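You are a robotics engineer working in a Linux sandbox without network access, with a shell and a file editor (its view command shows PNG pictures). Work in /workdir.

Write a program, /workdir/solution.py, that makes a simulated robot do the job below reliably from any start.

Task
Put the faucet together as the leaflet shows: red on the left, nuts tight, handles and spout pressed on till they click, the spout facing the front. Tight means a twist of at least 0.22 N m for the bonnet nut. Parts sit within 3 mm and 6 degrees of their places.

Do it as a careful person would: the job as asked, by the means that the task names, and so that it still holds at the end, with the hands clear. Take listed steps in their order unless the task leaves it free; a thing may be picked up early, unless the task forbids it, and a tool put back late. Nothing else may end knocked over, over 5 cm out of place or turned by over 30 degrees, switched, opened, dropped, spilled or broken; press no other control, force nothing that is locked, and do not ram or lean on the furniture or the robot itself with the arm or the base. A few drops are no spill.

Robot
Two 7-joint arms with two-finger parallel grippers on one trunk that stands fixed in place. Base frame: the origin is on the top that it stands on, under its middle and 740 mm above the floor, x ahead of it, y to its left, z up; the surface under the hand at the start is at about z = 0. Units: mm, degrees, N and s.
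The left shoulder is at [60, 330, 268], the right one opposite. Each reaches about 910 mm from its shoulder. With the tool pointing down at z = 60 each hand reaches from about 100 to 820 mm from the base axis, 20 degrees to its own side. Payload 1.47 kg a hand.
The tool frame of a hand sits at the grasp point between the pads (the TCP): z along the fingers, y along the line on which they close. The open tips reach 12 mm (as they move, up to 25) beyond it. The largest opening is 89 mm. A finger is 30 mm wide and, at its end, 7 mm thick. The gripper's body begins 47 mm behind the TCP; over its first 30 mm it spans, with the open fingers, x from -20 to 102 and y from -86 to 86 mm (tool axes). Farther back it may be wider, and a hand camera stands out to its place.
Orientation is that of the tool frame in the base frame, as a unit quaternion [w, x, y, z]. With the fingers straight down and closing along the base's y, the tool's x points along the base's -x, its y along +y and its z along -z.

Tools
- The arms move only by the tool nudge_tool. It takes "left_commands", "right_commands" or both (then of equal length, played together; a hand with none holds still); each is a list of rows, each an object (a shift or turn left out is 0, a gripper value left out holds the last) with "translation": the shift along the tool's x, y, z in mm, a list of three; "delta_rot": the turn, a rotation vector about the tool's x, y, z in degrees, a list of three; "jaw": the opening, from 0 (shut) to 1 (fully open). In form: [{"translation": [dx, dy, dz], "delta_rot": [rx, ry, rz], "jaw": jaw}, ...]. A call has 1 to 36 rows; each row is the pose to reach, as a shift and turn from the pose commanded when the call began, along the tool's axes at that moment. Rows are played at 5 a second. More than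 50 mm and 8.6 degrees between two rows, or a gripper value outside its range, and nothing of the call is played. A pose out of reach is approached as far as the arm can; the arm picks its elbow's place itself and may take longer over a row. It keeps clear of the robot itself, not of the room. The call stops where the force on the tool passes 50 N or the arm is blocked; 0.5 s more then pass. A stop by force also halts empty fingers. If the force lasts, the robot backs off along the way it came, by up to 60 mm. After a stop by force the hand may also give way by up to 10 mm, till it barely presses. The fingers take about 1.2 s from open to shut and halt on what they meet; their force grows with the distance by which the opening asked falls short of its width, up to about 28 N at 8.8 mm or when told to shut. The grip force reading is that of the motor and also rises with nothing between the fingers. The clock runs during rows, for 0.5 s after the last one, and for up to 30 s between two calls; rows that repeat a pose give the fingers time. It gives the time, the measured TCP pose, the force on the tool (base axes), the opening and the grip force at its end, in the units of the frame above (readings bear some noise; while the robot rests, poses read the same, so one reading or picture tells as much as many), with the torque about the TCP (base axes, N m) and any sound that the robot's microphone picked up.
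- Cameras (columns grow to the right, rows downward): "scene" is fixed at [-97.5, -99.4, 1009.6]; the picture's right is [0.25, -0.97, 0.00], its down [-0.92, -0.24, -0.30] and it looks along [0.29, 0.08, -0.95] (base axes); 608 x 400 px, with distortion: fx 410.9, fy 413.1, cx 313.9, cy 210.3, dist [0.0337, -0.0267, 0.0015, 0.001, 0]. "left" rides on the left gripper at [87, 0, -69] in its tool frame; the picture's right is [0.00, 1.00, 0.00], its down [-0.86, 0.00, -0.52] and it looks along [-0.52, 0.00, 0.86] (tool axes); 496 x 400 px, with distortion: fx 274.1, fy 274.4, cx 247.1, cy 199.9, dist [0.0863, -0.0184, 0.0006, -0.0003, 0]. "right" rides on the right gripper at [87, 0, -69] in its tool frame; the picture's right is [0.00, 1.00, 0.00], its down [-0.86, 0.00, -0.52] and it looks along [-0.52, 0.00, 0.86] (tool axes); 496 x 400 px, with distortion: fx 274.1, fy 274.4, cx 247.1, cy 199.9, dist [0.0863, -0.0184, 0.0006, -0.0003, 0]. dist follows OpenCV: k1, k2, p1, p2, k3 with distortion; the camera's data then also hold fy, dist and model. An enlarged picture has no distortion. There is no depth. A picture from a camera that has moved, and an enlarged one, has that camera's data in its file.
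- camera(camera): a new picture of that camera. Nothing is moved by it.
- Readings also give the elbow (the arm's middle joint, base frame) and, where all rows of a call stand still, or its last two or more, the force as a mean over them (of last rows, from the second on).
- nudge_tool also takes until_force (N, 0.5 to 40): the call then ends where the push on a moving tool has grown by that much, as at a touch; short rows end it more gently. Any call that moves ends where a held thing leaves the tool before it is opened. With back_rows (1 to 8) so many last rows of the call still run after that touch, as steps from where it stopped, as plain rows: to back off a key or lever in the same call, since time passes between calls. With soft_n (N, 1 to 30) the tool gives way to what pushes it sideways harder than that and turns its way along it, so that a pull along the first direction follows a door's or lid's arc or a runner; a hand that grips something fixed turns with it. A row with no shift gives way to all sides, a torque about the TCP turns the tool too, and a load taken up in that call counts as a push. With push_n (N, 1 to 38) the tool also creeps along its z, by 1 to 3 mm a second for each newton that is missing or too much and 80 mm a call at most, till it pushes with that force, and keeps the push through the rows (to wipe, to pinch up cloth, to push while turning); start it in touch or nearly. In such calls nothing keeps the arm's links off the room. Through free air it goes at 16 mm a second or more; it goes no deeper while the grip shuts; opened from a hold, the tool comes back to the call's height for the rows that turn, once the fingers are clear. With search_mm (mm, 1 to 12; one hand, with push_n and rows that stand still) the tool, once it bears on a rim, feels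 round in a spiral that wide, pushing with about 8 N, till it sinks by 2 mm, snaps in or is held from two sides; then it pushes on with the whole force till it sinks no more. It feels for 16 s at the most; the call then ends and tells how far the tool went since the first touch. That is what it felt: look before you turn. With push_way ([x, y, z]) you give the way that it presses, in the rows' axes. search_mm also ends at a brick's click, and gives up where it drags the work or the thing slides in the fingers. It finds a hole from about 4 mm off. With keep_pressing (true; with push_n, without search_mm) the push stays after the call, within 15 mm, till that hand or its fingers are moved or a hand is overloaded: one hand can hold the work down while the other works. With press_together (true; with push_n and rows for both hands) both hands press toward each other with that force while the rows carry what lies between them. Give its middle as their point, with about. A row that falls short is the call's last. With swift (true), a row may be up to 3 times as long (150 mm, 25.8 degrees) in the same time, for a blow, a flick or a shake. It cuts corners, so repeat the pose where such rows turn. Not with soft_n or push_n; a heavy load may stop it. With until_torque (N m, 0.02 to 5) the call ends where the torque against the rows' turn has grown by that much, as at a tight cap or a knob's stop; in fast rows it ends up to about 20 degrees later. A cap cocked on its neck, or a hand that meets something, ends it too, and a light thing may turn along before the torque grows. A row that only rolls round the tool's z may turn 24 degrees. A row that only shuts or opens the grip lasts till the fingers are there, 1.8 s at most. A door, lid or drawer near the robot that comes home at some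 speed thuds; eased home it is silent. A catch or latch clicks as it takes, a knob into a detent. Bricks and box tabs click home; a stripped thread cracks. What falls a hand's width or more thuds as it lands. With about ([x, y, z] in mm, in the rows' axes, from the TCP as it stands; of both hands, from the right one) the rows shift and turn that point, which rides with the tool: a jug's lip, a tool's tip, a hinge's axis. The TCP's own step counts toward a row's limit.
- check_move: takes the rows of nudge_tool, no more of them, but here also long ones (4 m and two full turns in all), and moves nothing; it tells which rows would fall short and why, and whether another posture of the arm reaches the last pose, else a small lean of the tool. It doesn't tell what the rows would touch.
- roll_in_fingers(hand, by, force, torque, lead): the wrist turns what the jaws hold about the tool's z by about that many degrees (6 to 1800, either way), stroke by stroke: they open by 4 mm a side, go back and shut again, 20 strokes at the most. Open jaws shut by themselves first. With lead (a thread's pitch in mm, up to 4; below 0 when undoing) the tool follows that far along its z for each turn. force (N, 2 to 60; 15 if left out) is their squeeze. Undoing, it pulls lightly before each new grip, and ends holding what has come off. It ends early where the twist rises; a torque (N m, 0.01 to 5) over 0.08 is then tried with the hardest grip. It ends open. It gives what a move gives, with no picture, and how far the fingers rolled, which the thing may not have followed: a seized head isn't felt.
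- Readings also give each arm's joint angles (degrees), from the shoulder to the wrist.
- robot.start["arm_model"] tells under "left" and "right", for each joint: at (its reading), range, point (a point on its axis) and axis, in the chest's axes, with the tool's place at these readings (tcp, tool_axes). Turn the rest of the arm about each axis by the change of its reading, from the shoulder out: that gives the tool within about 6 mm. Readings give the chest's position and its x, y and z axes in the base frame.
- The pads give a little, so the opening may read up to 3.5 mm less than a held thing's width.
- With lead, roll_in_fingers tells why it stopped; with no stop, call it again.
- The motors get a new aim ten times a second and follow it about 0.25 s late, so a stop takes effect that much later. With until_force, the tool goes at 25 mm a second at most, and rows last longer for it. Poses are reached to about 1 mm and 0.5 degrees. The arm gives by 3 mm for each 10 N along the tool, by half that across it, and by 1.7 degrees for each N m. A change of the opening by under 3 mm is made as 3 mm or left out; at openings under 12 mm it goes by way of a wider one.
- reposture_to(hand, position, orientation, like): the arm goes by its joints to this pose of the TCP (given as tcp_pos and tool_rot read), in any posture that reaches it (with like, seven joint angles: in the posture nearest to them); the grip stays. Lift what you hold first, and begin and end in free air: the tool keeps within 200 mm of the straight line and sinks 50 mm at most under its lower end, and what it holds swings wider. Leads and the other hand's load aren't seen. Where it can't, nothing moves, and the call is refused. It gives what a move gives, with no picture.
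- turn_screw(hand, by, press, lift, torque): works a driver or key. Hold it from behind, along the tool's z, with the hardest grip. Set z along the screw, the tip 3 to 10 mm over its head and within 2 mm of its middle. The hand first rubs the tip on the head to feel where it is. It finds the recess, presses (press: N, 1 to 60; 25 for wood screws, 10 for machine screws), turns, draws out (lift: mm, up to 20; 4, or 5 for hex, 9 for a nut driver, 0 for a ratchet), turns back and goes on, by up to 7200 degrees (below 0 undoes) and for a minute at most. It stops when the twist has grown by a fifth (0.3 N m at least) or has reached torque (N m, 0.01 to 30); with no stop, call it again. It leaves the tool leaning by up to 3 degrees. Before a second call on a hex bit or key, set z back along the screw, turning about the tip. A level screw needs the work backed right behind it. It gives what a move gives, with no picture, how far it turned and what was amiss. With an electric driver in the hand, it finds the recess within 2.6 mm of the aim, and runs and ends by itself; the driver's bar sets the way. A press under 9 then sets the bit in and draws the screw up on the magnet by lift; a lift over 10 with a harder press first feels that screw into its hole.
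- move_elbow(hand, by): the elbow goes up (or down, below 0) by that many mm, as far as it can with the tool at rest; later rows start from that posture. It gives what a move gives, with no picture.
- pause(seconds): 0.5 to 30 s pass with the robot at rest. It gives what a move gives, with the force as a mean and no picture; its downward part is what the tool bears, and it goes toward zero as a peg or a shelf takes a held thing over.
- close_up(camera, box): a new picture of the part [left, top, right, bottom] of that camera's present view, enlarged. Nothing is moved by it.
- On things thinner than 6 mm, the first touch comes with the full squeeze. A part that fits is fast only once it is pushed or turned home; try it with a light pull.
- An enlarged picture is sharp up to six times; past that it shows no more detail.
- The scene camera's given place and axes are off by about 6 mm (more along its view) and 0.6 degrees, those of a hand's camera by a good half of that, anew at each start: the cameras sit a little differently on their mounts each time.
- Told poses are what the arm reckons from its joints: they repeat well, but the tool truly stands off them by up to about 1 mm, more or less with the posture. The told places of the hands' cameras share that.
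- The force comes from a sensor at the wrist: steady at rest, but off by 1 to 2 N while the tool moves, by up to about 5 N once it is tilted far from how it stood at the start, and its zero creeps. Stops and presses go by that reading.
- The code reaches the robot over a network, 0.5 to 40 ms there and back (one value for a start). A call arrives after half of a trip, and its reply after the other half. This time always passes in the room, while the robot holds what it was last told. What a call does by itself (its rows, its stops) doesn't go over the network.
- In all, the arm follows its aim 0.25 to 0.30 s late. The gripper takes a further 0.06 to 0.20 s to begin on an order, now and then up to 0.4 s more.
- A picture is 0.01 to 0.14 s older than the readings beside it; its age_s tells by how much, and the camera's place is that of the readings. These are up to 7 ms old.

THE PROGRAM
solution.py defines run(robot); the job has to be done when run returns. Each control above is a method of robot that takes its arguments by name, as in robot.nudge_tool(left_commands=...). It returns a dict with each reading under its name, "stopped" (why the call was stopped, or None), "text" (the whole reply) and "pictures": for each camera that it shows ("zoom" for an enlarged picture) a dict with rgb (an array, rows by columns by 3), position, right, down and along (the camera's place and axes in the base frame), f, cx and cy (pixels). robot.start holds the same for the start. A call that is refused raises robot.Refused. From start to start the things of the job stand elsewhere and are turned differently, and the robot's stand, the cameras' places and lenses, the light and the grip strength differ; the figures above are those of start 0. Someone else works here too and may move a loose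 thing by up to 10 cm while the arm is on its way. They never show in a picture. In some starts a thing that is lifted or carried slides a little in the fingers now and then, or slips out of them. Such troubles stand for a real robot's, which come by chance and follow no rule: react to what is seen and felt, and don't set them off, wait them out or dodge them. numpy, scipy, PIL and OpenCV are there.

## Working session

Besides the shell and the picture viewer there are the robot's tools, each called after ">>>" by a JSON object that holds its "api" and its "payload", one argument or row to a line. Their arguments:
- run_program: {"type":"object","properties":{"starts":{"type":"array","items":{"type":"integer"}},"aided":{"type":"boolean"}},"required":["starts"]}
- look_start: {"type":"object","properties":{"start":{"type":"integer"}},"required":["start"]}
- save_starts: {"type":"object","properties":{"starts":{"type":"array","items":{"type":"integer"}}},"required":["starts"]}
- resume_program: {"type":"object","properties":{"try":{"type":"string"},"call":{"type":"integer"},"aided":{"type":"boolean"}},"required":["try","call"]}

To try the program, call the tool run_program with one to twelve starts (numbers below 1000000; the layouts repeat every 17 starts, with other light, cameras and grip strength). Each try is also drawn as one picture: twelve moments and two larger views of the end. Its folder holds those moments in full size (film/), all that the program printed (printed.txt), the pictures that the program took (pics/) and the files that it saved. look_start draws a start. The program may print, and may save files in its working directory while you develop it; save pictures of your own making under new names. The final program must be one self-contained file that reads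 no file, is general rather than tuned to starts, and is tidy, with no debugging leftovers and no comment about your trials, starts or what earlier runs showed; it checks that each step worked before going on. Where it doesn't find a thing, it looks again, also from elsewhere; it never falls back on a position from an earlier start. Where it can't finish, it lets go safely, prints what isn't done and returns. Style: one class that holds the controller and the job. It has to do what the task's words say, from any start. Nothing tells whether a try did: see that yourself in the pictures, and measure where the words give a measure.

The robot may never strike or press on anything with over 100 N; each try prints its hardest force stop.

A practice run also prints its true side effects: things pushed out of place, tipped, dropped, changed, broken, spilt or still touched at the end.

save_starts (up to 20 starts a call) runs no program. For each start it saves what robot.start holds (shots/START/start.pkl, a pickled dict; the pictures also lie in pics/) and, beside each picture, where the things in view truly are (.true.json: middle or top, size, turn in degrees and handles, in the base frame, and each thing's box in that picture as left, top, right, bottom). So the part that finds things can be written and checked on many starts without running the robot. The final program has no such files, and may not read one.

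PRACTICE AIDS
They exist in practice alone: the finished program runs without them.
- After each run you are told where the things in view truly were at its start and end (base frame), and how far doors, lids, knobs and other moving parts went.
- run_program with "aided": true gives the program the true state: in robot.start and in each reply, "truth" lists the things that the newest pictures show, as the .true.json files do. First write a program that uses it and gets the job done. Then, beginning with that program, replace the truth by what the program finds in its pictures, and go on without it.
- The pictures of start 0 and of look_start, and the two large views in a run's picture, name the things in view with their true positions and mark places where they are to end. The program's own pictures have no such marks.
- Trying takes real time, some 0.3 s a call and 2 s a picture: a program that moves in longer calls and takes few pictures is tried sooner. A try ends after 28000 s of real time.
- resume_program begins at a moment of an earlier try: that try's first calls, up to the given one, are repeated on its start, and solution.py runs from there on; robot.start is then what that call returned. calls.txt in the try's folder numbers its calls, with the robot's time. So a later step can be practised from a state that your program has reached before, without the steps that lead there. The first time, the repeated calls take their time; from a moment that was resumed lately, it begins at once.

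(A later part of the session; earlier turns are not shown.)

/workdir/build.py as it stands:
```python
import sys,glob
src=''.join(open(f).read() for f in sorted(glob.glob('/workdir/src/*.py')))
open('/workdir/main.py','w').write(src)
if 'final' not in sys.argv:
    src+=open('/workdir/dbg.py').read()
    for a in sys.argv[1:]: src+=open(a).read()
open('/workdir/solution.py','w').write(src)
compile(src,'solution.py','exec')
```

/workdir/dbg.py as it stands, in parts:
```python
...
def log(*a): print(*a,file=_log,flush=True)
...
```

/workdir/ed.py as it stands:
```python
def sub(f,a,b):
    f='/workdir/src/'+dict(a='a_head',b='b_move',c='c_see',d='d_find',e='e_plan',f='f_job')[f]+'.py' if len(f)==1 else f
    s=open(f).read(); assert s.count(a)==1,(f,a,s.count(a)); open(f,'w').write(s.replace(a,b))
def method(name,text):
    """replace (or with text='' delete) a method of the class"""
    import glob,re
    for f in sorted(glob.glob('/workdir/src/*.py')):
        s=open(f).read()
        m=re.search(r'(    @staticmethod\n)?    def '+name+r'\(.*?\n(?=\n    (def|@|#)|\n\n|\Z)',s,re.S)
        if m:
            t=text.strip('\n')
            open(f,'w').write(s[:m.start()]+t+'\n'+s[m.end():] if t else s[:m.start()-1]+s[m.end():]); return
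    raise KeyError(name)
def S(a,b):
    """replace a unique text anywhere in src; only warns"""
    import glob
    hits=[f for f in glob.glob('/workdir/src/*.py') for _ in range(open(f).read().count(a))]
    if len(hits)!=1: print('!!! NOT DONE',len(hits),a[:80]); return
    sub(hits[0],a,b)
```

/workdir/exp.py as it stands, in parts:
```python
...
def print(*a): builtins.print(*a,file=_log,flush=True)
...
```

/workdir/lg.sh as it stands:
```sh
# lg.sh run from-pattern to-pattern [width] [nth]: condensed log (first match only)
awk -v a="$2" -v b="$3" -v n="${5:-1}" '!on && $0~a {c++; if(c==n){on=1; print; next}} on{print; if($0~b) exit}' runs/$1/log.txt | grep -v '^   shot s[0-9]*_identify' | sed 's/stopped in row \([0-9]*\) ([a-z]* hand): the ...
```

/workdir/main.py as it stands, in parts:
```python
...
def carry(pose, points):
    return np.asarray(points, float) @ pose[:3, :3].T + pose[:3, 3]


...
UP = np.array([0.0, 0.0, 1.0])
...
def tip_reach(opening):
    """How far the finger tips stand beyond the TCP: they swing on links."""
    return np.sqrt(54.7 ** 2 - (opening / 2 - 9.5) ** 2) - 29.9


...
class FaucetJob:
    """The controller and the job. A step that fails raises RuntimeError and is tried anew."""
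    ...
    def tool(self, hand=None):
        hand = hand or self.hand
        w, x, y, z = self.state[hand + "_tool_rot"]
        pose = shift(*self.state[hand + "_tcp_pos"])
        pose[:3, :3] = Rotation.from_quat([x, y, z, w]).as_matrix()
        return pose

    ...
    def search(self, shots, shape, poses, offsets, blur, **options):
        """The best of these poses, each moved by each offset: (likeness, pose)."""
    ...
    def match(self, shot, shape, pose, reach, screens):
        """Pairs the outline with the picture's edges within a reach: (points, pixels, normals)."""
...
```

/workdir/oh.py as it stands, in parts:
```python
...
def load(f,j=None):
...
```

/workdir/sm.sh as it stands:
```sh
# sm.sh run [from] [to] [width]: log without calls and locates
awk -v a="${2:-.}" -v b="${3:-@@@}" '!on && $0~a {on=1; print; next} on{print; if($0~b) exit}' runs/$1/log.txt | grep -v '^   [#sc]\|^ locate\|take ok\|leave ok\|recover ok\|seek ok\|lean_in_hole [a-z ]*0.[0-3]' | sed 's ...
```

```bash
cd /workdir && sh lg.sh 033_start73 . '^ measure' 120 | grep -v shot
```

```text
   #2 1153.0 l nudge12  [272.0,0.2,250.5][-0.1,-0.1,120.0] F[0.0,0.6,-0.5] o88.3 g0.1  
   #3 1155.0 l nudge1  [272.0,0.1,251.7][-0.1,-0.1,120.0] F[0.0,0.6,-0.5] o0.0 g20.0  
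   #4 1155.9 l nudge2  [271.7,0.7,236.4][-0.1,-0.1,120.0] F[0.0,0.7,-0.5] o0.0 g19.5  
   #5 1158.8 l nudge10 {'until_force': 4} [271.7,-0.2,225.3][0.1,-0.1,120.0] F[0.0,0.6,0.3] o0.0 g19.7 STOP10
   #6 1159.9 l nudge3  [271.6,-0.2,225.2][0.0,0.0,120.0] F[-0.6,0.6,1.9] o0.0 g19.9  
   #7 1161.0 l nudge3  [271.5,-0.6,225.1][0.0,0.0,120.0] F[-0.8,0.7,3.4] o0.0 g20.2  
   #8 1162.2 l nudge3  [271.2,-0.4,225.0][-0.1,0.1,120.0] F[-1.1,0.7,4.8] o0.0 g20.5  
   #9 1163.3 l nudge3  [271.7,-0.7,224.4][0.0,0.2,119.9] F[-1.4,0.6,6.2] o0.0 g19.7  
   #10 1164.5 l nudge3  [271.6,-1.1,224.2][0.0,0.2,120.0] F[-1.8,0.9,7.8] o0.0 g20.3  
   #11 1165.6 l nudge3  [271.9,-0.7,224.1][0.1,0.3,119.9] F[-2.8,0.9,9.7] o0.0 g19.7  
   #12 1166.8 l nudge3  [271.5,-0.7,223.9][0.0,0.4,120.0] F[-2.8,1.4,11.1] o0.0 g20.0  
   #13 1167.9 l nudge3  [271.2,-0.3,224.1][0.1,0.5,120.0] F[-2.2,0.9,12.3] o0.0 g20.0  
   #14 1169.0 l nudge3  [271.3,-0.8,224.1][0.2,0.6,120.0] F[-2.6,1.4,15.8] o0.0 g19.4  
   #15 1170.2 l nudge3  [271.2,-1.0,223.8][0.2,0.6,120.0] F[-3.0,2.0,17.5] o0.0 g19.9  
   #16 1171.3 l nudge3  [271.3,-0.8,223.8][0.2,0.8,119.8] F[-4.6,0.9,18.8] o0.0 g19.9  
   #17 1172.5 l nudge3  [271.2,-0.9,223.7][0.2,0.8,120.0] F[-3.2,1.3,20.1] o0.0 g19.7  
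   #18 1173.6 l nudge3  [271.2,-0.7,223.7][0.2,1.0,119.9] F[-2.7,0.2,21.2] o0.0 g19.8  
   #19 1174.7 l nudge3  [271.2,-0.6,223.7][0.2,1.0,119.9] F[-3.1,0.7,23.0] o0.0 g19.8  
   #20 1175.9 l nudge3  [271.3,-0.7,223.6][0.3,1.0,119.9] F[-5.5,1.1,25.0] o0.0 g19.4  
   #21 1177.0 l nudge3  [271.3,-0.6,223.6][0.2,1.2,119.8] F[-3.8,0.8,27.7] o0.0 g19.8  
   #22 1178.2 l nudge3  [271.3,-0.7,223.5][0.3,1.3,120.0] F[-4.2,1.3,29.6] o0.0 g20.4  
   #23 1179.3 l nudge3  [271.3,-0.5,223.5][0.3,1.4,120.0] F[-3.8,0.3,30.7] o0.0 g19.8  
   #24 1180.5 l nudge3  [271.3,-0.5,223.4][0.3,1.5,120.0] F[-4.4,0.8,32.6] o0.0 g19.6  
   #25 1181.6 l nudge3  [277.7,1.0,224.8][-0.2,1.9,120.4] F[7.7,5.1,35.4] o0.0 g20.2  ['heard: snap']
   #26 1182.5 l nudge2  [277.7,1.1,224.9][-0.3,1.9,120.4] F[10.5,-4.2,20.2] o0.0 g19.8  
   #27 1183.5 l nudge2  [278.6,2.3,225.8][-0.2,1.6,120.4] F[11.6,-3.3,13.8] o0.0 g19.7  
   #28 1184.4 l nudge2  [278.4,2.5,225.8][-0.0,1.2,120.2] F[9.1,-3.1,10.2] o0.0 g19.7  
   #29 1185.4 l nudge2  [278.2,2.7,225.9][-0.1,1.0,120.1] F[7.3,-2.4,8.0] o0.0 g20.0  
   #30 1186.9 l nudge5  [273.5,4.8,244.3][0.3,-0.1,119.9] F[0.0,0.5,-0.8] o0.0 g20.4  
 press_home ok
   #32 1191.4 l nudge13  [315.5,20.3,335.9][4.7,-9.8,-176.7] F[0.1,0.6,-0.6] o89.0 g0.1  
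   #35 1196.2 l nudge21  [239.5,-28.6,335.7][-4.8,-9.4,62.8] F[-0.2,0.4,-0.6] o89.0 g0.1  
 lean_in_hole spout 0.66 [313.4,0.1,45.9][-0.3,0.5,-178.6] from [313.4,-0.0,46.0][0.0,0.0,179.9]
 measure spout [0.1,-0.1,-0.1][-0.3,0.5,1.4]
```

```bash
cd /workdir && python3 -c "
from ed import *
S('steady * (start - self.tool())[:2, 3]','steady * carry(start - self.tool(), tip_reach(0) * UP)[:2]')
S('Steady is the share of its drift that','Steady is the share of its tips\' drift that')" ; cat runs/02[6-9]*/log.txt runs/030*/log.txt | grep -o "heard: [a-z ,]*" | sort | uniq -c; python3 - <<'E'
import glob,re
for f in sorted(glob.glob('/workdir/runs/02[67]*/log.txt')+glob.glob('/workdir/runs/030*/log.txt')):
    tot=0; out=[]
    for l in open(f):
        m=re.search(r'fingers rolled: ([-0-9.]+)',l)
        if m: tot+=float(m[1]); last=l
        m=re.match(r' measure (hot|cold) bonnet nut \[([^]]*)\]',l)
        if m: out.append(f'{tot:.0f} {m[2]}'); tot=0
    print(f.split('/')[-2],out)
print(last)
E
```

```text
     74 heard: snap
      8 heard: thud
026_start10 ['1081 0.1,0.2,0.1', '1081 0.1,-0.5,0.2']
026_start11 ['1081 0.0,0.3,0.1', '1097 0.1,-0.3,0.4']
026_start12 ['1081 -0.0,0.3,-0.3', '1090 0.2,-0.1,0.4']
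026_start13 ['1097 0.0,0.1,0.4', '1081 0.4,-0.2,0.3']
026_start14 ['1094 0.1,-0.0,0.4', '1081 -0.3,-0.2,0.3']
026_start15 ['1081 0.1,0.2,0.0', '1032 0.3,-0.3,0.4']
026_start16 ['1033 -0.1,0.3,0.2', '1081 0.7,0.1,0.5']
026_start7 []
026_start9 ['1081 0.0,0.3,0.0', '1081 -0.2,-0.2,0.3']
027_start51 []
027_start52 ['1033 0.3,0.2,0.6', '1081 -0.0,-0.1,0.1']
027_start53 ['1087 0.2,0.3,0.4', '1120 -0.1,-0.1,0.1']
027_start54 ['1051 0.0,0.3,0.2', '1033 0.3,-0.3,0.1']
027_start55 ['1081 0.1,0.2,0.3', '1081 -0.2,-0.2,0.2']
027_start56 ['1032 -0.0,0.2,-0.0', '1032 0.0,-0.3,0.6']
027_start57 ['1033 -0.0,0.1,0.4', '1033 -0.1,-0.2,0.2']
027_start58 ['1081 -0.1,0.3,-0.1', '1081 0.2,-0.0,-0.3']
027_start59 ['1033 -0.3,0.5,0.5', '1081 0.1,-0.0,0.6']
030_start60 ['1081 -0.0,0.2,0.4', '1033 0.3,-0.1,-0.2']
030_start61 ['1090 0.1,0.3,0.1', '1081 0.5,-0.1,0.5']
030_start62 ['1081 -0.3,0.5,-0.2', '1081 0.3,-0.3,0.0']
030_start63 ['1081 0.7,0.1,0.5', '1082 0.0,-0.3,0.4']
030_start64 ['1080 0.1,-0.0,0.0', '1081 0.2,-0.2,0.8']
030_start65 ['1039 -0.2,0.1,-0.1', '1081 0.1,-0.2,-0.2']
030_start68 ['1088 -0.0,0.1,0.5', '1046 0.2,-0.3,0.1']
030_start69 ['1081 0.1,0.2,0.5', '1081 0.2,-0.2,0.4']
030_start73 ['1066 -0.0,0.0,-0.1', '1081 0.1,-0.2,0.2']
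030_start75 ['1033 0.1,0.4,0.4', '1138 0.4,-0.3,0.5']
   #553 1028.1 r roll_0 {'by': 180,'lead': 1.5,'torque': 0.32} [369.8,-301.1,89.6][0.0,0.0,-125.5] F[0.5,-0.6,0.1] o50.5 g0.0 j[10,-16,-5,160,-2,37,-47] the twist at the wrist rose to the torque asked for ['fingers rolled: 58.0','strokes: 2']
```

```bash
cd /workdir && python3 build.py; df -h /workdir | tail -1; du -sh runs
```

```text
/dev/vda        252G  5.2G   76G   7% /
3.7G	runs
```

>>> {"api": "run_program", "payload": {
  "starts": [66,67,70,71,72,74,76,77,78,79,80,81],
  "aided": true
}}

```text
start 66: the program ran to its end; ended at 1242 s after 806 calls; force stops 0; side effects: none; picture: runs/034_start66/film.png
truly, at the start (base frame, mm): hot cartridge middle [220.0, -8.0, 28.0], turned -166.0 degrees; trim bell middle [284.0, -446.0, 18.0], turned -116.0 degrees; cold cartridge middle [229.0, 51.0, 28.0], turned -136.0 degrees; trim bell middle [39.0, -125.0, 18.0], turned -73.0 degrees; spout collar middle [222.0, -84.0, 12.0], turned -22.0 degrees; lift rod middle [372.0, 260.0, 66.0], turned -83.0 degrees; bonnet nut middle [162.0, -244.0, 7.0], turned -105.0 degrees; hot handle middle [417.0, -336.0, 16.0], turned -75.0 degrees; bonnet nut middle [273.0, -265.0, 7.0], turned -122.0 degrees; cold handle middle [452.0, -174.0, 16.0], turned -82.0 degrees; faucet spout middle [407.0, 156.0, 84.0], turned -83.0 degrees; leaflet middle [614.0, -14.0, 133.0], turned -93.0 degrees; drilled block middle [407.0, 197.0, 14.0], turned -83.0 degrees
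truly, at the end (base frame, mm): hot cartridge middle [320.0, 1.0, 73.0], turned 179.0 degrees; trim bell middle [320.0, -101.0, 62.0], turned -26.0 degrees; cold cartridge middle [320.0, -101.0, 73.0], turned -151.0 degrees; trim bell middle [320.0, 1.0, 62.0], turned -13.0 degrees; spout collar middle [312.0, -50.0, 56.0], turned -31.0 degrees; lift rod middle [340.0, -49.0, 104.0], turned -72.0 degrees; hot handle middle [320.0, 1.0, 101.0], turned 0.0 degrees; bonnet nut middle [320.0, 1.0, 68.0], turned -109.0 degrees; cold handle middle [320.0, -101.0, 101.0], turned 180.0 degrees; faucet spout middle [274.0, -50.0, 125.0], turned -90.0 degrees
The faucet is put together.

start 67: the program ran to its end; ended at 1120 s after 677 calls; force stops 0; side effects: none; picture: runs/034_start67/film.png
truly, at the start (base frame, mm): hot cartridge middle [269.0, -43.0, 28.0], turned 26.0 degrees; trim bell middle [124.0, -129.0, 18.0], turned -56.0 degrees; cold cartridge middle [181.0, 193.0, 28.0], turned 115.0 degrees; trim bell middle [185.0, -32.0, 18.0], turned -50.0 degrees; spout collar middle [400.0, -353.0, 12.0], turned -146.0 degrees; lift rod middle [333.0, 404.0, 66.0], turned -78.0 degrees; bonnet nut middle [398.0, -117.0, 7.0], turned -59.0 degrees; hot handle middle [436.0, -241.0, 16.0], turned 167.0 degrees; bonnet nut middle [278.0, -183.0, 7.0], turned -122.0 degrees; cold handle middle [484.0, -41.0, 16.0], turned -50.0 degrees; faucet spout middle [377.0, 304.0, 84.0], turned -78.0 degrees; leaflet middle [659.0, -26.0, 133.0], turned -90.0 degrees; drilled block middle [374.0, 344.0, 14.0], turned -78.0 degrees
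truly, at the end (base frame, mm): hot cartridge middle [370.0, 101.0, 73.0], turned 26.0 degrees; trim bell middle [369.0, -1.0, 62.0], turned -41.0 degrees; trim bell middle [370.0, 101.0, 62.0], turned -36.0 degrees; spout collar middle [364.0, 50.0, 56.0], turned -64.0 degrees; lift rod middle [395.0, 49.0, 104.0], turned -106.0 degrees; bonnet nut middle [370.0, 101.0, 68.0], turned -74.0 degrees; hot handle middle [370.0, 101.0, 101.0], turned -90.0 degrees; bonnet nut middle [370.0, -1.0, 68.0], turned -103.0 degrees; cold handle middle [370.0, -1.0, 101.0], turned 0.0 degrees; faucet spout middle [324.0, 50.0, 125.0], turned -90.0 degrees
The faucet is put together.

start 70: the program ran to its end; ended at 1259 s after 728 calls; force stops 0; side effects: none; picture: runs/034_start70/film.png
truly, at the start (base frame, mm): hot cartridge middle [190.0, 76.0, 28.0], turned -168.0 degrees; trim bell middle [295.0, -607.0, 18.0], turned 12.0 degrees; cold cartridge middle [289.0, -29.0, 28.0], turned -43.0 degrees; trim bell middle [280.0, -178.0, 18.0], turned 10.0 degrees; spout collar middle [176.0, -264.0, 12.0], turned -78.0 degrees; lift rod middle [373.0, 189.0, 66.0], turned -86.0 degrees; bonnet nut middle [199.0, -388.0, 7.0], turned 56.0 degrees; hot handle middle [404.0, -534.0, 16.0], turned -63.0 degrees; bonnet nut middle [264.0, -453.0, 7.0], turned -106.0 degrees; cold handle middle [498.0, -336.0, 16.0], turned -58.0 degrees; faucet spout middle [403.0, 83.0, 84.0], turned -86.0 degrees; drilled block middle [406.0, 123.0, 14.0], turned -86.0 degrees
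truly, at the end (base frame, mm): trim bell middle [371.0, -251.0, 62.0], turned 117.0 degrees; cold cartridge middle [370.0, -251.0, 73.0], turned -104.0 degrees; trim bell middle [371.0, -149.0, 62.0], turned -35.0 degrees; spout collar middle [363.0, -200.0, 56.0], turned -46.0 degrees; lift rod middle [393.0, -200.0, 104.0], turned -150.0 degrees; hot handle middle [370.0, -149.0, 101.0], turned 0.0 degrees; cold handle middle [370.0, -251.0, 101.0], turned -89.0 degrees; faucet spout middle [324.0, -200.0, 125.0], turned -90.0 degrees
cold bonnet nut: it is no longer where it was
The faucet is put together.

start 71: the program ran to its end; ended at 1257 s after 734 calls; force stops 0; side effects: none; picture: runs/034_start71/film.png
truly, at the start (base frame, mm): hot cartridge middle [314.0, 172.0, 28.0], turned -32.0 degrees; trim bell middle [481.0, -49.0, 18.0], turned 177.0 degrees; cold cartridge middle [462.0, 152.0, 28.0], turned 138.0 degrees; trim bell middle [249.0, -337.0, 18.0], turned -105.0 degrees; spout collar middle [280.0, 20.0, 12.0], turned 173.0 degrees; lift rod middle [253.0, 392.0, 66.0], turned -88.0 degrees; bonnet nut middle [262.0, -77.0, 7.0], turned -103.0 degrees; hot handle middle [395.0, -263.0, 16.0], turned -79.0 degrees; bonnet nut middle [173.0, -210.0, 7.0], turned -139.0 degrees; cold handle middle [424.0, -140.0, 16.0], turned -101.0 degrees; faucet spout middle [278.0, 285.0, 84.0], turned -88.0 degrees; leaflet middle [642.0, -74.0, 133.0], turned -88.0 degrees; drilled block middle [282.0, 325.0, 14.0], turned -88.0 degrees
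truly, at the end (base frame, mm): hot cartridge middle [370.0, 101.0, 73.0], turned 89.0 degrees; trim bell middle [370.0, 101.0, 62.0], turned 162.0 degrees; cold cartridge middle [370.0, -1.0, 73.0], turned 139.0 degrees; spout collar middle [363.0, 50.0, 56.0], turned 175.0 degrees; lift rod middle [393.0, 52.0, 104.0], turned -119.0 degrees; hot handle middle [370.0, 101.0, 101.0], turned 0.0 degrees; cold handle middle [370.0, -1.0, 101.0], turned 0.0 degrees; faucet spout middle [324.0, 50.0, 125.0], turned -90.0 degrees
spout collar: it is not in the fingers
The faucet is put together.

start 72: the program ran to its end; ended at 1209 s after 662 calls; force stops 0; side effects: none; picture: runs/034_start72/film.png
truly, at the start (base frame, mm): hot cartridge middle [417.0, 52.0, 28.0], turned -73.0 degrees; trim bell middle [180.0, 9.0, 18.0], turned -58.0 degrees; cold cartridge middle [256.0, -39.0, 28.0], turned 172.0 degrees; trim bell middle [448.0, -14.0, 18.0], turned 110.0 degrees; spout collar middle [118.0, -133.0, 12.0], turned 102.0 degrees; lift rod middle [380.0, 382.0, 66.0], turned -122.0 degrees; bonnet nut middle [265.0, -195.0, 7.0], turned -68.0 degrees; hot handle middle [435.0, -302.0, 16.0], turned 90.0 degrees; bonnet nut middle [317.0, -275.0, 7.0], turned -77.0 degrees; cold handle middle [343.0, -199.0, 16.0], turned -59.0 degrees; faucet spout middle [342.0, 279.0, 84.0], turned -122.0 degrees; leaflet middle [611.0, 75.0, 133.0], turned -87.0 degrees; drilled block middle [368.0, 310.0, 14.0], turned -122.0 degrees
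truly, at the end (base frame, mm): hot cartridge middle [320.0, 51.0, 73.0], turned -58.0 degrees; trim bell middle [320.0, -51.0, 62.0], turned -43.0 degrees; cold cartridge middle [320.0, -51.0, 73.0], turned -144.0 degrees; trim bell middle [321.0, 51.0, 62.0], turned 95.0 degrees; spout collar middle [313.0, 0.0, 56.0], turned 98.0 degrees; lift rod middle [343.0, 0.0, 104.0], turned -150.0 degrees; bonnet nut middle [320.0, -51.0, 68.0], turned -54.0 degrees; hot handle middle [320.0, 51.0, 101.0], turned -180.0 degrees; cold handle middle [320.0, -51.0, 101.0], turned 0.0 degrees; faucet spout middle [274.0, -1.0, 125.0], turned -88.0 degrees
The faucet is put together.

start 74: the program ran to its end; ended at 1161 s after 669 calls; force stops 0; side effects: none; picture: runs/034_start74/film.png
truly, at the start (base frame, mm): hot cartridge middle [199.0, 456.0, 28.0], turned 149.0 degrees; trim bell middle [430.0, -328.0, 18.0], turned 150.0 degrees; cold cartridge middle [358.0, 212.0, 28.0], turned -103.0 degrees; trim bell middle [128.0, -218.0, 18.0], turned -81.0 degrees; spout collar middle [316.0, -339.0, 12.0], turned -112.0 degrees; lift rod middle [196.0, 343.0, 66.0], turned -74.0 degrees; bonnet nut middle [175.0, -34.0, 7.0], turned 96.0 degrees; hot handle middle [333.0, -253.0, 16.0], turned -91.0 degrees; bonnet nut middle [218.0, -105.0, 7.0], turned -91.0 degrees; cold handle middle [456.0, -124.0, 16.0], turned -109.0 degrees; faucet spout middle [247.0, 246.0, 84.0], turned -74.0 degrees; drilled block middle [241.0, 286.0, 14.0], turned -74.0 degrees; leaflet middle [659.0, 23.0, 133.0], turned -91.0 degrees
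truly, at the end (base frame, mm): trim bell middle [369.0, 101.0, 62.0], turned -151.0 degrees; cold cartridge middle [370.0, -1.0, 73.0], turned -133.0 degrees; spout collar middle [362.0, 50.0, 56.0], turned -35.0 degrees; lift rod middle [393.0, 50.0, 104.0], turned -90.0 degrees; hot handle middle [370.0, 101.0, 101.0], turned 0.0 degrees; cold handle middle [370.0, -1.0, 101.0], turned -90.0 degrees; faucet spout middle [324.0, 50.0, 125.0], turned -90.0 degrees
The faucet is put together.

start 76: the program ran to its end; ended at 1309 s after 988 calls; force stops 0; side effects: none; picture: runs/034_start76/film.png
truly, at the start (base frame, mm): hot cartridge middle [366.0, 144.0, 28.0], turned 145.0 degrees; trim bell middle [295.0, 14.0, 18.0], turned 59.0 degrees; cold cartridge middle [196.0, -19.0, 28.0], turned -109.0 degrees; trim bell middle [445.0, -487.0, 18.0], turned 32.0 degrees; spout collar middle [273.0, -94.0, 12.0], turned -175.0 degrees; lift rod middle [205.0, 239.0, 66.0], turned -86.0 degrees; bonnet nut middle [195.0, -112.0, 7.0], turned -97.0 degrees; hot handle middle [399.0, -392.0, 16.0], turned -70.0 degrees; bonnet nut middle [374.0, -234.0, 7.0], turned -80.0 degrees; cold handle middle [539.0, -252.0, 16.0], turned -98.0 degrees; faucet spout middle [235.0, 133.0, 84.0], turned -86.0 degrees; leaflet middle [568.0, 58.0, 133.0], turned -88.0 degrees; drilled block middle [237.0, 173.0, 14.0], turned -86.0 degrees
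truly, at the end (base frame, mm): hot cartridge middle [370.0, 1.0, 73.0], turned 129.0 degrees; trim bell middle [370.0, 0.0, 62.0], turned 179.0 degrees; trim bell middle [371.0, -101.0, 62.0], turned 106.0 degrees; spout collar middle [362.0, -50.0, 56.0], turned -147.0 degrees; lift rod middle [393.0, -50.0, 104.0], turned -57.0 degrees; hot handle middle [370.0, 1.0, 101.0], turned 0.0 degrees; bonnet nut middle [370.0, 1.0, 68.0], turned -44.0 degrees; cold handle middle [370.0, -101.0, 101.0], turned 0.0 degrees; faucet spout middle [324.0, -49.0, 125.0], turned -91.0 degrees
The faucet is put together.

start 77: the program ran to its end; ended at 1592 s after 966 calls; force stops 0; side effects: none; picture: runs/034_start77/film.png
truly, at the start (base frame, mm): hot cartridge middle [442.0, -30.0, 12.0], turned -36.0 degrees; trim bell middle [260.0, -515.0, 18.0], turned -112.0 degrees; cold cartridge middle [286.0, -157.0, 28.0], turned -171.0 degrees; trim bell middle [139.0, -106.0, 18.0], turned 63.0 degrees; spout collar middle [557.0, -331.0, 12.0], turned 22.0 degrees; lift rod middle [335.0, 228.0, 66.0], turned -62.0 degrees; bonnet nut middle [222.0, -317.0, 7.0], turned -48.0 degrees; hot handle middle [436.0, -501.0, 16.0], turned -157.0 degrees; bonnet nut middle [295.0, -382.0, 7.0], turned -17.0 degrees; cold handle middle [405.0, -348.0, 16.0], turned -81.0 degrees; faucet spout middle [415.0, -29.0, 20.0], turned 47.0 degrees; leaflet middle [633.0, -46.0, 133.0], turned -90.0 degrees; drilled block middle [391.0, 182.0, 14.0], turned -62.0 degrees
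truly, at the end (base frame, mm): hot cartridge middle [370.0, -99.0, 73.0], turned -13.0 degrees; trim bell middle [370.0, -201.0, 62.0], turned -8.0 degrees; cold cartridge middle [370.0, -201.0, 73.0], turned 174.0 degrees; trim bell middle [371.0, -99.0, 62.0], turned 77.0 degrees; spout collar middle [363.0, -150.0, 56.0], turned 97.0 degrees; lift rod middle [393.0, -148.0, 104.0], turned -59.0 degrees; hot handle middle [370.0, -99.0, 101.0], turned -90.0 degrees; cold handle middle [370.0, -201.0, 101.0], turned -90.0 degrees; faucet spout middle [324.0, -150.0, 125.0], turned -90.0 degrees
cold bonnet nut: it is no longer where it was
The faucet is put together.

start 78: the program ran to its end; ended at 1240 s after 719 calls; force stops 0; side effects: none; picture: runs/034_start78/film.png
truly, at the start (base frame, mm): hot cartridge middle [282.0, 128.0, 28.0], turned 58.0 degrees; trim bell middle [192.0, -184.0, 18.0], turned -50.0 degrees; cold cartridge middle [187.0, 96.0, 28.0], turned -158.0 degrees; trim bell middle [186.0, -27.0, 18.0], turned 98.0 degrees; spout collar middle [322.0, -324.0, 12.0], turned -34.0 degrees; lift rod middle [284.0, 376.0, 66.0], turned -106.0 degrees; bonnet nut middle [315.0, -97.0, 7.0], turned -97.0 degrees; hot handle middle [539.0, -216.0, 16.0], turned -74.0 degrees; bonnet nut middle [325.0, -188.0, 7.0], turned -57.0 degrees; cold handle middle [477.0, -65.0, 16.0], turned -87.0 degrees; faucet spout middle [276.0, 266.0, 84.0], turned -106.0 degrees; leaflet middle [638.0, 79.0, 133.0], turned -95.0 degrees; drilled block middle [292.0, 303.0, 14.0], turned -106.0 degrees
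truly, at the end (base frame, mm): hot cartridge middle [370.0, 101.0, 73.0], turned 58.0 degrees; trim bell middle [369.0, -1.0, 62.0], turned -21.0 degrees; trim bell middle [370.0, 102.0, 62.0], turned 98.0 degrees; spout collar middle [363.0, 51.0, 56.0], turned 36.0 degrees; lift rod middle [395.0, 50.0, 104.0], turned -136.0 degrees; bonnet nut middle [370.0, -1.0, 68.0], turned -67.0 degrees; hot handle middle [370.0, 101.0, 101.0], turned 0.0 degrees; bonnet nut middle [370.0, 101.0, 68.0], turned -26.0 degrees; cold handle middle [370.0, -1.0, 101.0], turned -180.0 degrees; faucet spout middle [324.0, 50.0, 125.0], turned -90.0 degrees
The faucet is put together.

start 79: the program ran to its end; ended at 1586 s after 885 calls; force stops 0; side effects: none; picture: runs/034_start79/film.png
truly, at the start (base frame, mm): hot cartridge middle [473.0, 349.0, 28.0], turned -152.0 degrees; trim bell middle [581.0, -219.0, 18.0], turned -176.0 degrees; cold cartridge middle [274.0, 97.0, 28.0], turned 44.0 degrees; trim bell middle [347.0, -323.0, 18.0], turned -4.0 degrees; spout collar middle [181.0, -304.0, 12.0], turned 5.0 degrees; lift rod middle [323.0, 413.0, 66.0], turned -90.0 degrees; bonnet nut middle [259.0, -120.0, 7.0], turned -92.0 degrees; hot handle middle [448.0, -251.0, 16.0], turned -93.0 degrees; bonnet nut middle [235.0, -226.0, 7.0], turned -128.0 degrees; cold handle middle [396.0, -147.0, 16.0], turned -81.0 degrees; faucet spout middle [407.0, 148.0, 41.0], turned -163.0 degrees; leaflet middle [614.0, 62.0, 133.0], turned -83.0 degrees; drilled block middle [355.0, 341.0, 14.0], turned -90.0 degrees
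truly, at the end (base frame, mm): hot cartridge middle [370.0, 101.0, 73.0], turned 60.0 degrees; trim bell middle [370.0, -1.0, 62.0], turned -55.0 degrees; trim bell middle [371.0, 101.0, 62.0], turned 55.0 degrees; spout collar middle [363.0, 49.0, 56.0], turned 87.0 degrees; lift rod middle [395.0, 50.0, 104.0], turned -124.0 degrees; hot handle middle [370.0, 101.0, 101.0], turned 0.0 degrees; cold handle middle [370.0, -1.0, 101.0], turned 0.0 degrees; faucet spout middle [324.0, 50.0, 125.0], turned -90.0 degrees
hot cartridge: it stood where neither hand could take it
The faucet is put together.

start 80: the program ran to its end; ended at 1457 s after 821 calls; force stops 0; side effects: none; picture: runs/034_start80/film.png
truly, at the start (base frame, mm): hot cartridge middle [279.0, 154.0, 28.0], turned 163.0 degrees; trim bell middle [161.0, 55.0, 18.0], turned -125.0 degrees; cold cartridge middle [252.0, 203.0, 28.0], turned -27.0 degrees; trim bell middle [456.0, -138.0, 18.0], turned -160.0 degrees; spout collar middle [182.0, -73.0, 12.0], turned -96.0 degrees; lift rod middle [421.0, 383.0, 66.0], turned -86.0 degrees; bonnet nut middle [333.0, -192.0, 7.0], turned 67.0 degrees; hot handle middle [349.0, -303.0, 16.0], turned -69.0 degrees; cold handle middle [404.0, -215.0, 16.0], turned 83.0 degrees; faucet spout middle [451.0, 277.0, 84.0], turned -86.0 degrees; leaflet middle [637.0, 110.0, 133.0], turned -89.0 degrees; drilled block middle [453.0, 317.0, 14.0], turned -86.0 degrees
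truly, at the end (base frame, mm): hot cartridge middle [370.0, 101.0, 73.0], turned 162.0 degrees; trim bell middle [370.0, -1.0, 62.0], turned 180.0 degrees; cold cartridge middle [370.0, -1.0, 73.0], turned -57.0 degrees; trim bell middle [369.0, 100.0, 62.0], turned -175.0 degrees; spout collar middle [362.0, 50.0, 56.0], turned -94.0 degrees; lift rod middle [393.0, 50.0, 104.0], turned -105.0 degrees; bonnet nut middle [370.0, 101.0, 68.0], turned 102.0 degrees; hot handle middle [370.0, 101.0, 101.0], turned 0.0 degrees; cold handle middle [370.0, -1.0, 101.0], turned -180.0 degrees; faucet spout middle [324.0, 49.0, 125.0], turned -89.0 degrees
cold trim bell: a move ended early: stopped in row 5 (right hand): the held thing left the tool; the commanded pose is now the measured one
The faucet is put together.

start 81: the program ran to its end; ended at 1967 s after 1137 calls; force stops 0; side effects: none; picture: runs/034_start81/film.png
truly, at the start (base frame, mm): hot cartridge middle [184.0, 246.0, 28.0], turned 72.0 degrees; trim bell middle [86.0, -198.0, 18.0], turned -160.0 degrees; cold cartridge middle [69.0, 218.0, 28.0], turned -155.0 degrees; trim bell middle [141.0, 49.0, 18.0], turned -43.0 degrees; spout collar middle [180.0, 151.0, 12.0], turned 137.0 degrees; bonnet nut middle [292.0, -67.0, 7.0], turned -94.0 degrees; hot handle middle [383.0, -236.0, 16.0], turned -74.0 degrees; bonnet nut middle [272.0, -137.0, 7.0], turned -150.0 degrees; cold handle middle [363.0, -145.0, 16.0], turned -47.0 degrees; faucet spout middle [373.0, 373.0, 28.0], turned -13.0 degrees; leaflet middle [595.0, 170.0, 133.0], turned -93.0 degrees; drilled block middle [305.0, 424.0, 14.0], turned -74.0 degrees
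truly, at the end (base frame, mm): trim bell middle [320.0, 49.0, 62.0], turned 124.0 degrees; trim bell middle [320.0, 152.0, 62.0], turned -133.0 degrees; spout collar middle [313.0, 101.0, 56.0], turned 138.0 degrees; lift rod middle [340.0, 101.0, 104.0], turned -136.0 degrees; hot handle middle [320.0, 151.0, 101.0], turned 0.0 degrees; cold handle middle [320.0, 49.0, 101.0], turned 90.0 degrees; faucet spout middle [274.0, 100.0, 125.0], turned -90.0 degrees
cold handle: a move ended early: stopped in row 5 (right hand): the held thing left the tool; the commanded pose is now the measured one
cold handle: a move ended early: stopped in row 4 (right hand): the held thing left the tool; the commanded pose is now the measured one
The faucet is put together.
```

```bash
cd /workdir && cp -r src src_034; sh sm.sh 034_start79 '^ survey' 'install ok' 170 | grep -v "sink short" | head -50; python3 - <<'E'
import glob,re,collections
R=collections.defaultdict(list)
for f in sorted(glob.glob('/workdir/runs/034*/log.txt')+glob.glob('/workdir/runs/030*/log.txt')):
    n=0;name=None
    for l in open(f):
        m=re.match(r' choose (?:hot |cold )?(.*?) (left|right) take',l)
        if m: name=m[1]; n=0
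        if l.startswith(' sink'): n+=1
        if l.startswith(' leave ok'): R[name].append((n,f.split('start')[1][:2]))
for k,v in R.items(): print(k,len(v),sorted(v)[::-1][:7],'median',sorted(v)[len(v)//2][0])
E
grep -c "check " runs/034_start76/log.txt
```

```text
 survey [ -50. -590.    0.  790.  700.    0.]
     faucet body [370,50.2,0][0,0,0.1]
     leaflet [519.4,50.9,0][0,0,7]
     drilled block [355.5,340.4,0][0,0,-89.5]
     hot cartridge [475.2,348.6,0][0,0,0]
     cold cartridge [275.7,97,0][0,0,0]
     hot bonnet nut [236,-225.9,0][0,0,0]
     cold bonnet nut [260.5,-119.4,0][0,0,0]
     hot trim bell [347.4,-323.3,0][0,0,0]
     cold trim bell [580.9,-217.5,0][0,0,0]
     spout collar [181.6,-303.2,0][0,0,0]
     hot handle [448.3,-251.5,0][0,0,-3.4]
     cold handle [396.7,-147.1,0][0,0,8.6]
     spout [399,234.4,20.8][-100.3,-48.4,-149.5]
     lift rod [324.2,409.8,6][1.9,-1.6,-89.1] (543.3s)
 choose none (4.1s)
 choose spout left take [425.5,190,36.4][18.8,-6.8,112.7] 4.5 o39.6 leave [482.5,484.4,35.4][-30,-4,-72] 9.5 o31.6 drop 0 (39.8s)
 look_in_hand spout [50.7,0.1,-24.8][-87.7,-29.1,89.3] (5.8s)
 stand_up ok (93.0s)
 fallen_pose spout [486. 448.  24.] 0.58 [488.5,434.5,18.2][-92.1,4.1,16.6] (33.3s)
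 choose spout left take [463.9,520.3,31.2][5.5,42,110.3] 10.4 o39.6 leave [403.3,290.8,93.7][0,-50,130.2] 12.4 o39.6 drop 0 (27.1s)
 look_in_hand spout [-58,-0.7,-68.7][-51.8,-3.3,-92] (3.6s)
 look_at_goal -1.75 -1.50 (2.7s)
 stand_up ok (71.6s)
 lean_in_hole spout 0.69 [391.5,302.2,5][-0.2,1.4,40.9] from [392.1,302.8,5][0,0,40.1] (1.9s)
 choose none (0.3s)
 choose none (0.6s)
 choose none (1.1s)
 choose none (1.6s)
 !install: it stood where neither hand could take it
 fallen_pose hot cartridge [530.37 348.78  28.  ] 0.79 [530,348.3,-0.3][0,-0.1,1.2] (8.6s)
 choose hot cartridge left take [530,348.2,53.3][0,-0,-58.8] 1.7 o32.8 leave [371,100.7,98.1][0,-0,149.9] 1.3 o32.8 drop 0 (11.9s)
 look_at_grip hot cartridge [0.4,-0.4,-53.7][0,0,60] (0.9s)
 look_in_hand hot cartridge [0.4,-0.4,-53.7][0,0,60] (1.2s)
 look_at_goal -0.30 0.30 (1.2s)
 look_in_hand hot cartridge [0.6,-0.5,-53.8][-0.7,-0.3,60] (1.8s)
 measure hot cartridge [-0.5,0.6,-0.2][0,0,-0] (7.9s)
 install ok (152.1s)
spout 31 [(18, '77'), (13, '75'), (8, '81'), (5, '80'), (4, '64'), (2, '77'), (2, '70')] median 1
cartridge 47 [(4, '67'), (1, '81'), (1, '81'), (1, '80'), (1, '80'), (1, '79'), (1, '79')] median 1
bonnet nut 44 [(18, '80'), (10, '76'), (9, '78'), (7, '73'), (6, '77'), (5, '72'), (4, '64')] median 1
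trim bell 46 [(13, '70'), (12, '68'), (7, '78'), (4, '81'), (3, '64'), (2, '76'), (2, '71')] median 1
spout collar 22 [(13, '73'), (11, '78'), (7, '75'), (5, '76'), (4, '64'), (4, '63'), (3, '68')] median 1
handle 46 [(9, '73'), (8, '68'), (6, '79'), (6, '60'), (4, '81'), (4, '80'), (3, '76')] median 1
lift rod 22 [(16, '76'), (1, '81'), (1, '80'), (1, '79'), (1, '78'), (1, '77'), (1, '75')] median 1
238
```

```bash
cd /workdir && grep -n "check " runs/034_start76/log.txt | sed 's/row [0-9, ]*(/(/; s/row [0-9]*//; s/short by.*//' | awk -F: '{k=$2$3$4; if(k!=p){print $1, k}; p=k}' | head -20; awk '/check /{n++; next} {if(n>5) print NR, n, "checks before:", substr($0,1,150); n=0}' runs/034_start76/log.txt; sh sm.sh 034_start76 'choose lift rod' 'install ok' 150; sh sm.sh 034_start80 'choose hot bonnet' 'choose hot trim' 150
```

```text
725    check right right hand would fall short ( the arm would meet the other arm; 
963 238 checks before:    #911 1191.6 r nudge26  [174.5,-755.3,340.3][-0.1,-0.1,135.1] F[-1.0,0.5,0.8] o88.8 g0.0 j[-14,-13,-54,106,-11,82,-21]  
 choose lift rod left take [203.3,240.4,133.6][-0.8,-15.2,154.1] 2.7 o36 leave [391.5,-49.3,171.6][0,-14,-179.8] 2.3 o36 drop 0 (200.3s)
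 lean_in_hole lift rod 0.82 [202.5,240.9,6][-2.4,2.4,-86.2] from [203,240.7,6][0,0,-86.2] (1.6s)
 look_at_grip lift rod [-33.3,-0.5,-124][11.1,-6.2,119.4] (1.9s)
 look_in_hand lift rod [-34,-0.3,-124][11.4,-6.3,119.4] (2.3s)
 look_at_goal 0.45 -0.15 (1.8s)
 sink short 9.1 off [ 0.25 -0.04] (8.3s)
 sink short 10.4 off [ 0.34 -0.5 ] (2.0s)
 sink short 9.3 off [ 0.33 -0.18] (3.0s)
 look_in_hand lift rod [-37.8,-0.3,-122.1][12.6,-6.8,119.2] (2.3s)
 sink short 12.5 off [ 0.54 -0.06] (1.7s)
 sink short 13.9 off [-0.39 -0.49] (1.9s)
 sink short 12.0 off [ 0.27 -0.17] (3.0s)
 look_in_hand lift rod [-43,-0.2,-119.6][14.8,-8.2,118.9] (2.4s)
 sink short 13.1 off [0.34 0.53] (2.0s)
 sink short 13.4 off [-0.1  -0.21] (2.5s)
 sink short 13.4 off [0.6  0.25] (2.4s)
 look_in_hand lift rod [-48,-0.1,-117.5][17,-9.6,118.6] (2.3s)
 sink short 11.7 off [0.56 0.53] (3.2s)
 sink short 13.9 off [0.33 0.09] (1.7s)
 sink short 11.6 off [1.03 0.57] (3.2s)
 look_in_hand lift rod [-52.7,0.2,-115.9][19.3,-10.8,118.2] (2.4s)
 sink short 10.5 off [0.51 0.3 ] (2.9s)
 sink short 10.3 off [ 0.47 -0.2 ] (2.6s)
 sink short 9.7 off [0.54 0.45] (2.6s)
 look_in_hand lift rod [-55.1,-0.2,-115.3][21,-11.5,117.8] (2.4s)
 sink short 5.7 off [ 0.4  -0.27] (3.8s)
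 lean_in_hole lift rod 0.84 [393.8,-49.9,43.9][-0.1,0.1,-0.2] from [393.9,-49.8,44][0,0,0.1] (5.5s)
 measure lift rod [-0.1,-0.1,-0.1][-0.1,0.1,-0.3] (13.2s)
 install ok (330.7s)
 choose hot bonnet nut right take [332.5,-191,27.3][0,-0,-150] 1.0 o56 leave [370.3,101.5,93.3][0,-0,-119.9] 1.2 o56 drop 0 (15.2s)
 look_at_grip hot bonnet nut [0.2,0.2,-27.2][0,0,150] (0.7s)
 look_in_hand hot bonnet nut [0.8,0.3,-25.4][-0.6,1.1,150] (1.2s)
 look_at_goal 0.30 0.00 (1.1s)
 sink short 8.1 off [0.06 0.07] (15.9s)
 sink short 8.3 off [-0.05  0.01] (3.4s)
 sink short 8.0 off [-0.3  -0.48] (2.8s)
 look_in_hand hot bonnet nut [0,0.4,-24.7][-0.3,1,150] (1.2s)
 sink short 8.8 off [-0.17  0.18] (2.6s)
 sink short 8.8 off [ 0.23 -0.  ] (3.3s)
 sink short 8.7 off [ 0.29 -0.15] (2.8s)
 look_in_hand hot bonnet nut [-0.1,0.2,-24.7][-0.3,1,150] (1.3s)
 sink short 8.7 off [-0.42 -0.37] (2.7s)
 sink short 9.0 off [0.29 0.23] (3.1s)
 sink short 8.8 off [-0.37 -0.03] (3.1s)
 look_in_hand hot bonnet nut [0.2,0.1,-25.2][-0.2,1.1,150] (2.0s)
 sink short 8.4 off [ 0.07 -0.1 ] (3.1s)
 sink short 8.5 off [0.29 0.22] (3.3s)
 sink short 8.6 off [ 0.17 -0.67] (2.6s)
 look_in_hand hot bonnet nut [0.3,0.2,-25.2][-0.3,1.1,150] (2.2s)
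 sink short 8.3 off [0.28 0.34] (3.4s)
 sink short 8.3 off [-0.67 -0.17] (2.9s)
 sink short 8.6 off [ 0.23 -0.31] (2.6s)
 look_in_hand hot bonnet nut [0.4,0.4,-25][-0.3,1.1,150] (1.3s)
 sink short 8.7 off [0.38 0.59] (3.6s)
 sink short 11.4 off [-0.11 -0.01] (1.4s)
 sink short 0.3 off [0.31 0.02] (6.8s)
 tighten ok (118.4s)
 measure hot bonnet nut [0.1,0.1,0][0,0,0] (8.9s)
 install ok (269.7s)
 choose cold bonnet nut left take [255.1,-245.9,27.3][-0,-0,105] 0.3 o56 leave [370.4,-0.1,93.3][-0,-0,135.1] 1.2 o56 drop 0 (18.8s)
 look_at_grip cold bonnet nut [-0.7,-0.4,-27.3][0,0,-105] (0.8s)
 look_in_hand cold bonnet nut [-0.6,-0.4,-27.3][0.2,0.1,-105] (1.0s)
 look_at_goal -1.05 -0.60 (3.5s)
 sink short -0.4 off [ 0.59 -0.02] (17.3s)
 tighten ok (119.2s)
 measure cold bonnet nut [0.5,-0.2,0.3][0,0,-0] (7.2s)
 install ok (197.9s)
 choose hot trim bell left take [455,-137.5,39.6][0,0,135] 0.3 o63.6 leave [369.7,101.1,83.6][0,-0,119.8] 1.4 o63.6 drop 0 (13.0s)
```

```bash
cd /workdir && python3 -c "
from ed import *
S('grip=(0, 100, 14), entry=24, slack=9','grip=(0, 100, 14), entry=24, slack=15')"; cat x3.py; for r in 034_start67 034_start74; do echo $r; grep -B3 "^ install ok\|^ survey" runs/$r/log.txt | grep "shot" | while read a b; do python3 -c "
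import pickle;print('$b',pickle.load(open('runs/$r/$b.pkl','rb'))['call'],end='; ')"; done; echo; done
```

```text
CAP=2000
def put(j,part,tilt):
    plan=j.choose(part,j.plans(part,j.fallen_grasps(part),j.rests_for(part,tilt)))
    j.take(part,plan); j.put_by(plan)
    part.near=place_of(part.pose); j.examine(part,carry(part.pose,part.shape.key[1]*UP))
def flip(j,part):
    part.near=place_of(part.pose)
    put(j,part,84 if not part.shape.period else 60); put(j,part,170 if not part.shape.period else 140)
def drop(j,part,way,tilt=0):
    plan=j.plan_to_seat(part); j.take(part,plan)
    j.go(shift(z=part.shape.entry+6)@j.tool(),6)
    a=shift(z=75-part.shape.entry)@j.tool(); j.go(a)
    poses=j.straight(a,shift(*way)@a@turn(y=tilt),20)
    rows=j.rows(poses); rows[max(0,len(rows)-3)]['jaw']=min(1,(plan.width+15)/89)
    j.state.update(j.robot.nudge_tool(**{j.hand+'_commands':rows})); j.aim[j.hand]=poses[-1]
    j.recover()
def case(j,name,f,*a):
    part=next(p for p in j.parts if name in p.name)
    log('==== SETUP',name)
    try: f(j,part,*a)
    except Exception: log(traceback.format_exc()); j.recover()
    part.pose=None
    log('==== CASE',name); t=time.time()
    print(name,j.attempt(j.make_ready,part),ps(part.pose),round(time.time()-t))
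034_start67
s034_calibrate 82; s043_measure_hot_cartridge 155; s051_measure_cold_cartridge 257; s058_measure_hot_bonnet_nut 306; s065_measure_cold_bonnet_nut 362; s072_measure_hot_trim_bell 392; s079_measure_cold_trim_bell 422; s086_measure_spout_collar 455; s095_measure_hot_handle 516; s104_measure_cold_handle 568; s115_measure_spout 642; s124_measure_lift_rod 672; 
034_start74
s048_calibrate 98; s056_measure_hot_cartridge 163; s064_measure_cold_cartridge 227; s071_measure_hot_bonnet_nut 277; s078_measure_cold_bonnet_nut 327; s085_measure_hot_trim_bell 362; s092_measure_cold_trim_bell 424; s099_measure_spout_collar 457; s108_measure_hot_handle 512; s117_measure_cold_handle 569; s128_measure_spout 632; s137_measure_lift_rod 664; 
```

```bash
cd /workdir && cat > x4.py <<'E'
# practice only: lets go of parts in mid-carry to exercise the recovery
CAP=5000
import sys as _sys
_glide=FaucetJob.glide; _dice=[None]; _drops=[0]
def glide(self,poses,**o):
    if _dice[0] is None: _dice[0]=np.random.default_rng(int(abs(self.robot.start['left_tcp_pos'][0]*1000+self.robot.start['right_tcp_pos'][1]*10)))
    d=_dice[0]
    if self.held and _sys._getframe(1).f_code.co_name=='gets_to' and _drops[0]<5 and d.random()<0.33:
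        _drops[0]+=1
        k=min(int(d.integers(3,12) if d.random()<0.7 else d.integers(3,max(4,len(poses)))),len(poses),30)
        rows=self.rows((poses+poses[-1:]*2)[:k+2]); rows[k-1]['jaw']=min(1,(self.held.width+12)/89)
        log('==== FORCED DROP',self.held.part.name,k,len(poses))
        self.state.update(self.robot.nudge_tool(**{self.hand+'_commands':rows})); self.aim[self.hand]=self.tool()
        raise RuntimeError('DROP')
    return _glide(self,poses,**o)
FaucetJob.glide=glide
E
python3 build.py x4.py
```

```text
(no output)
```

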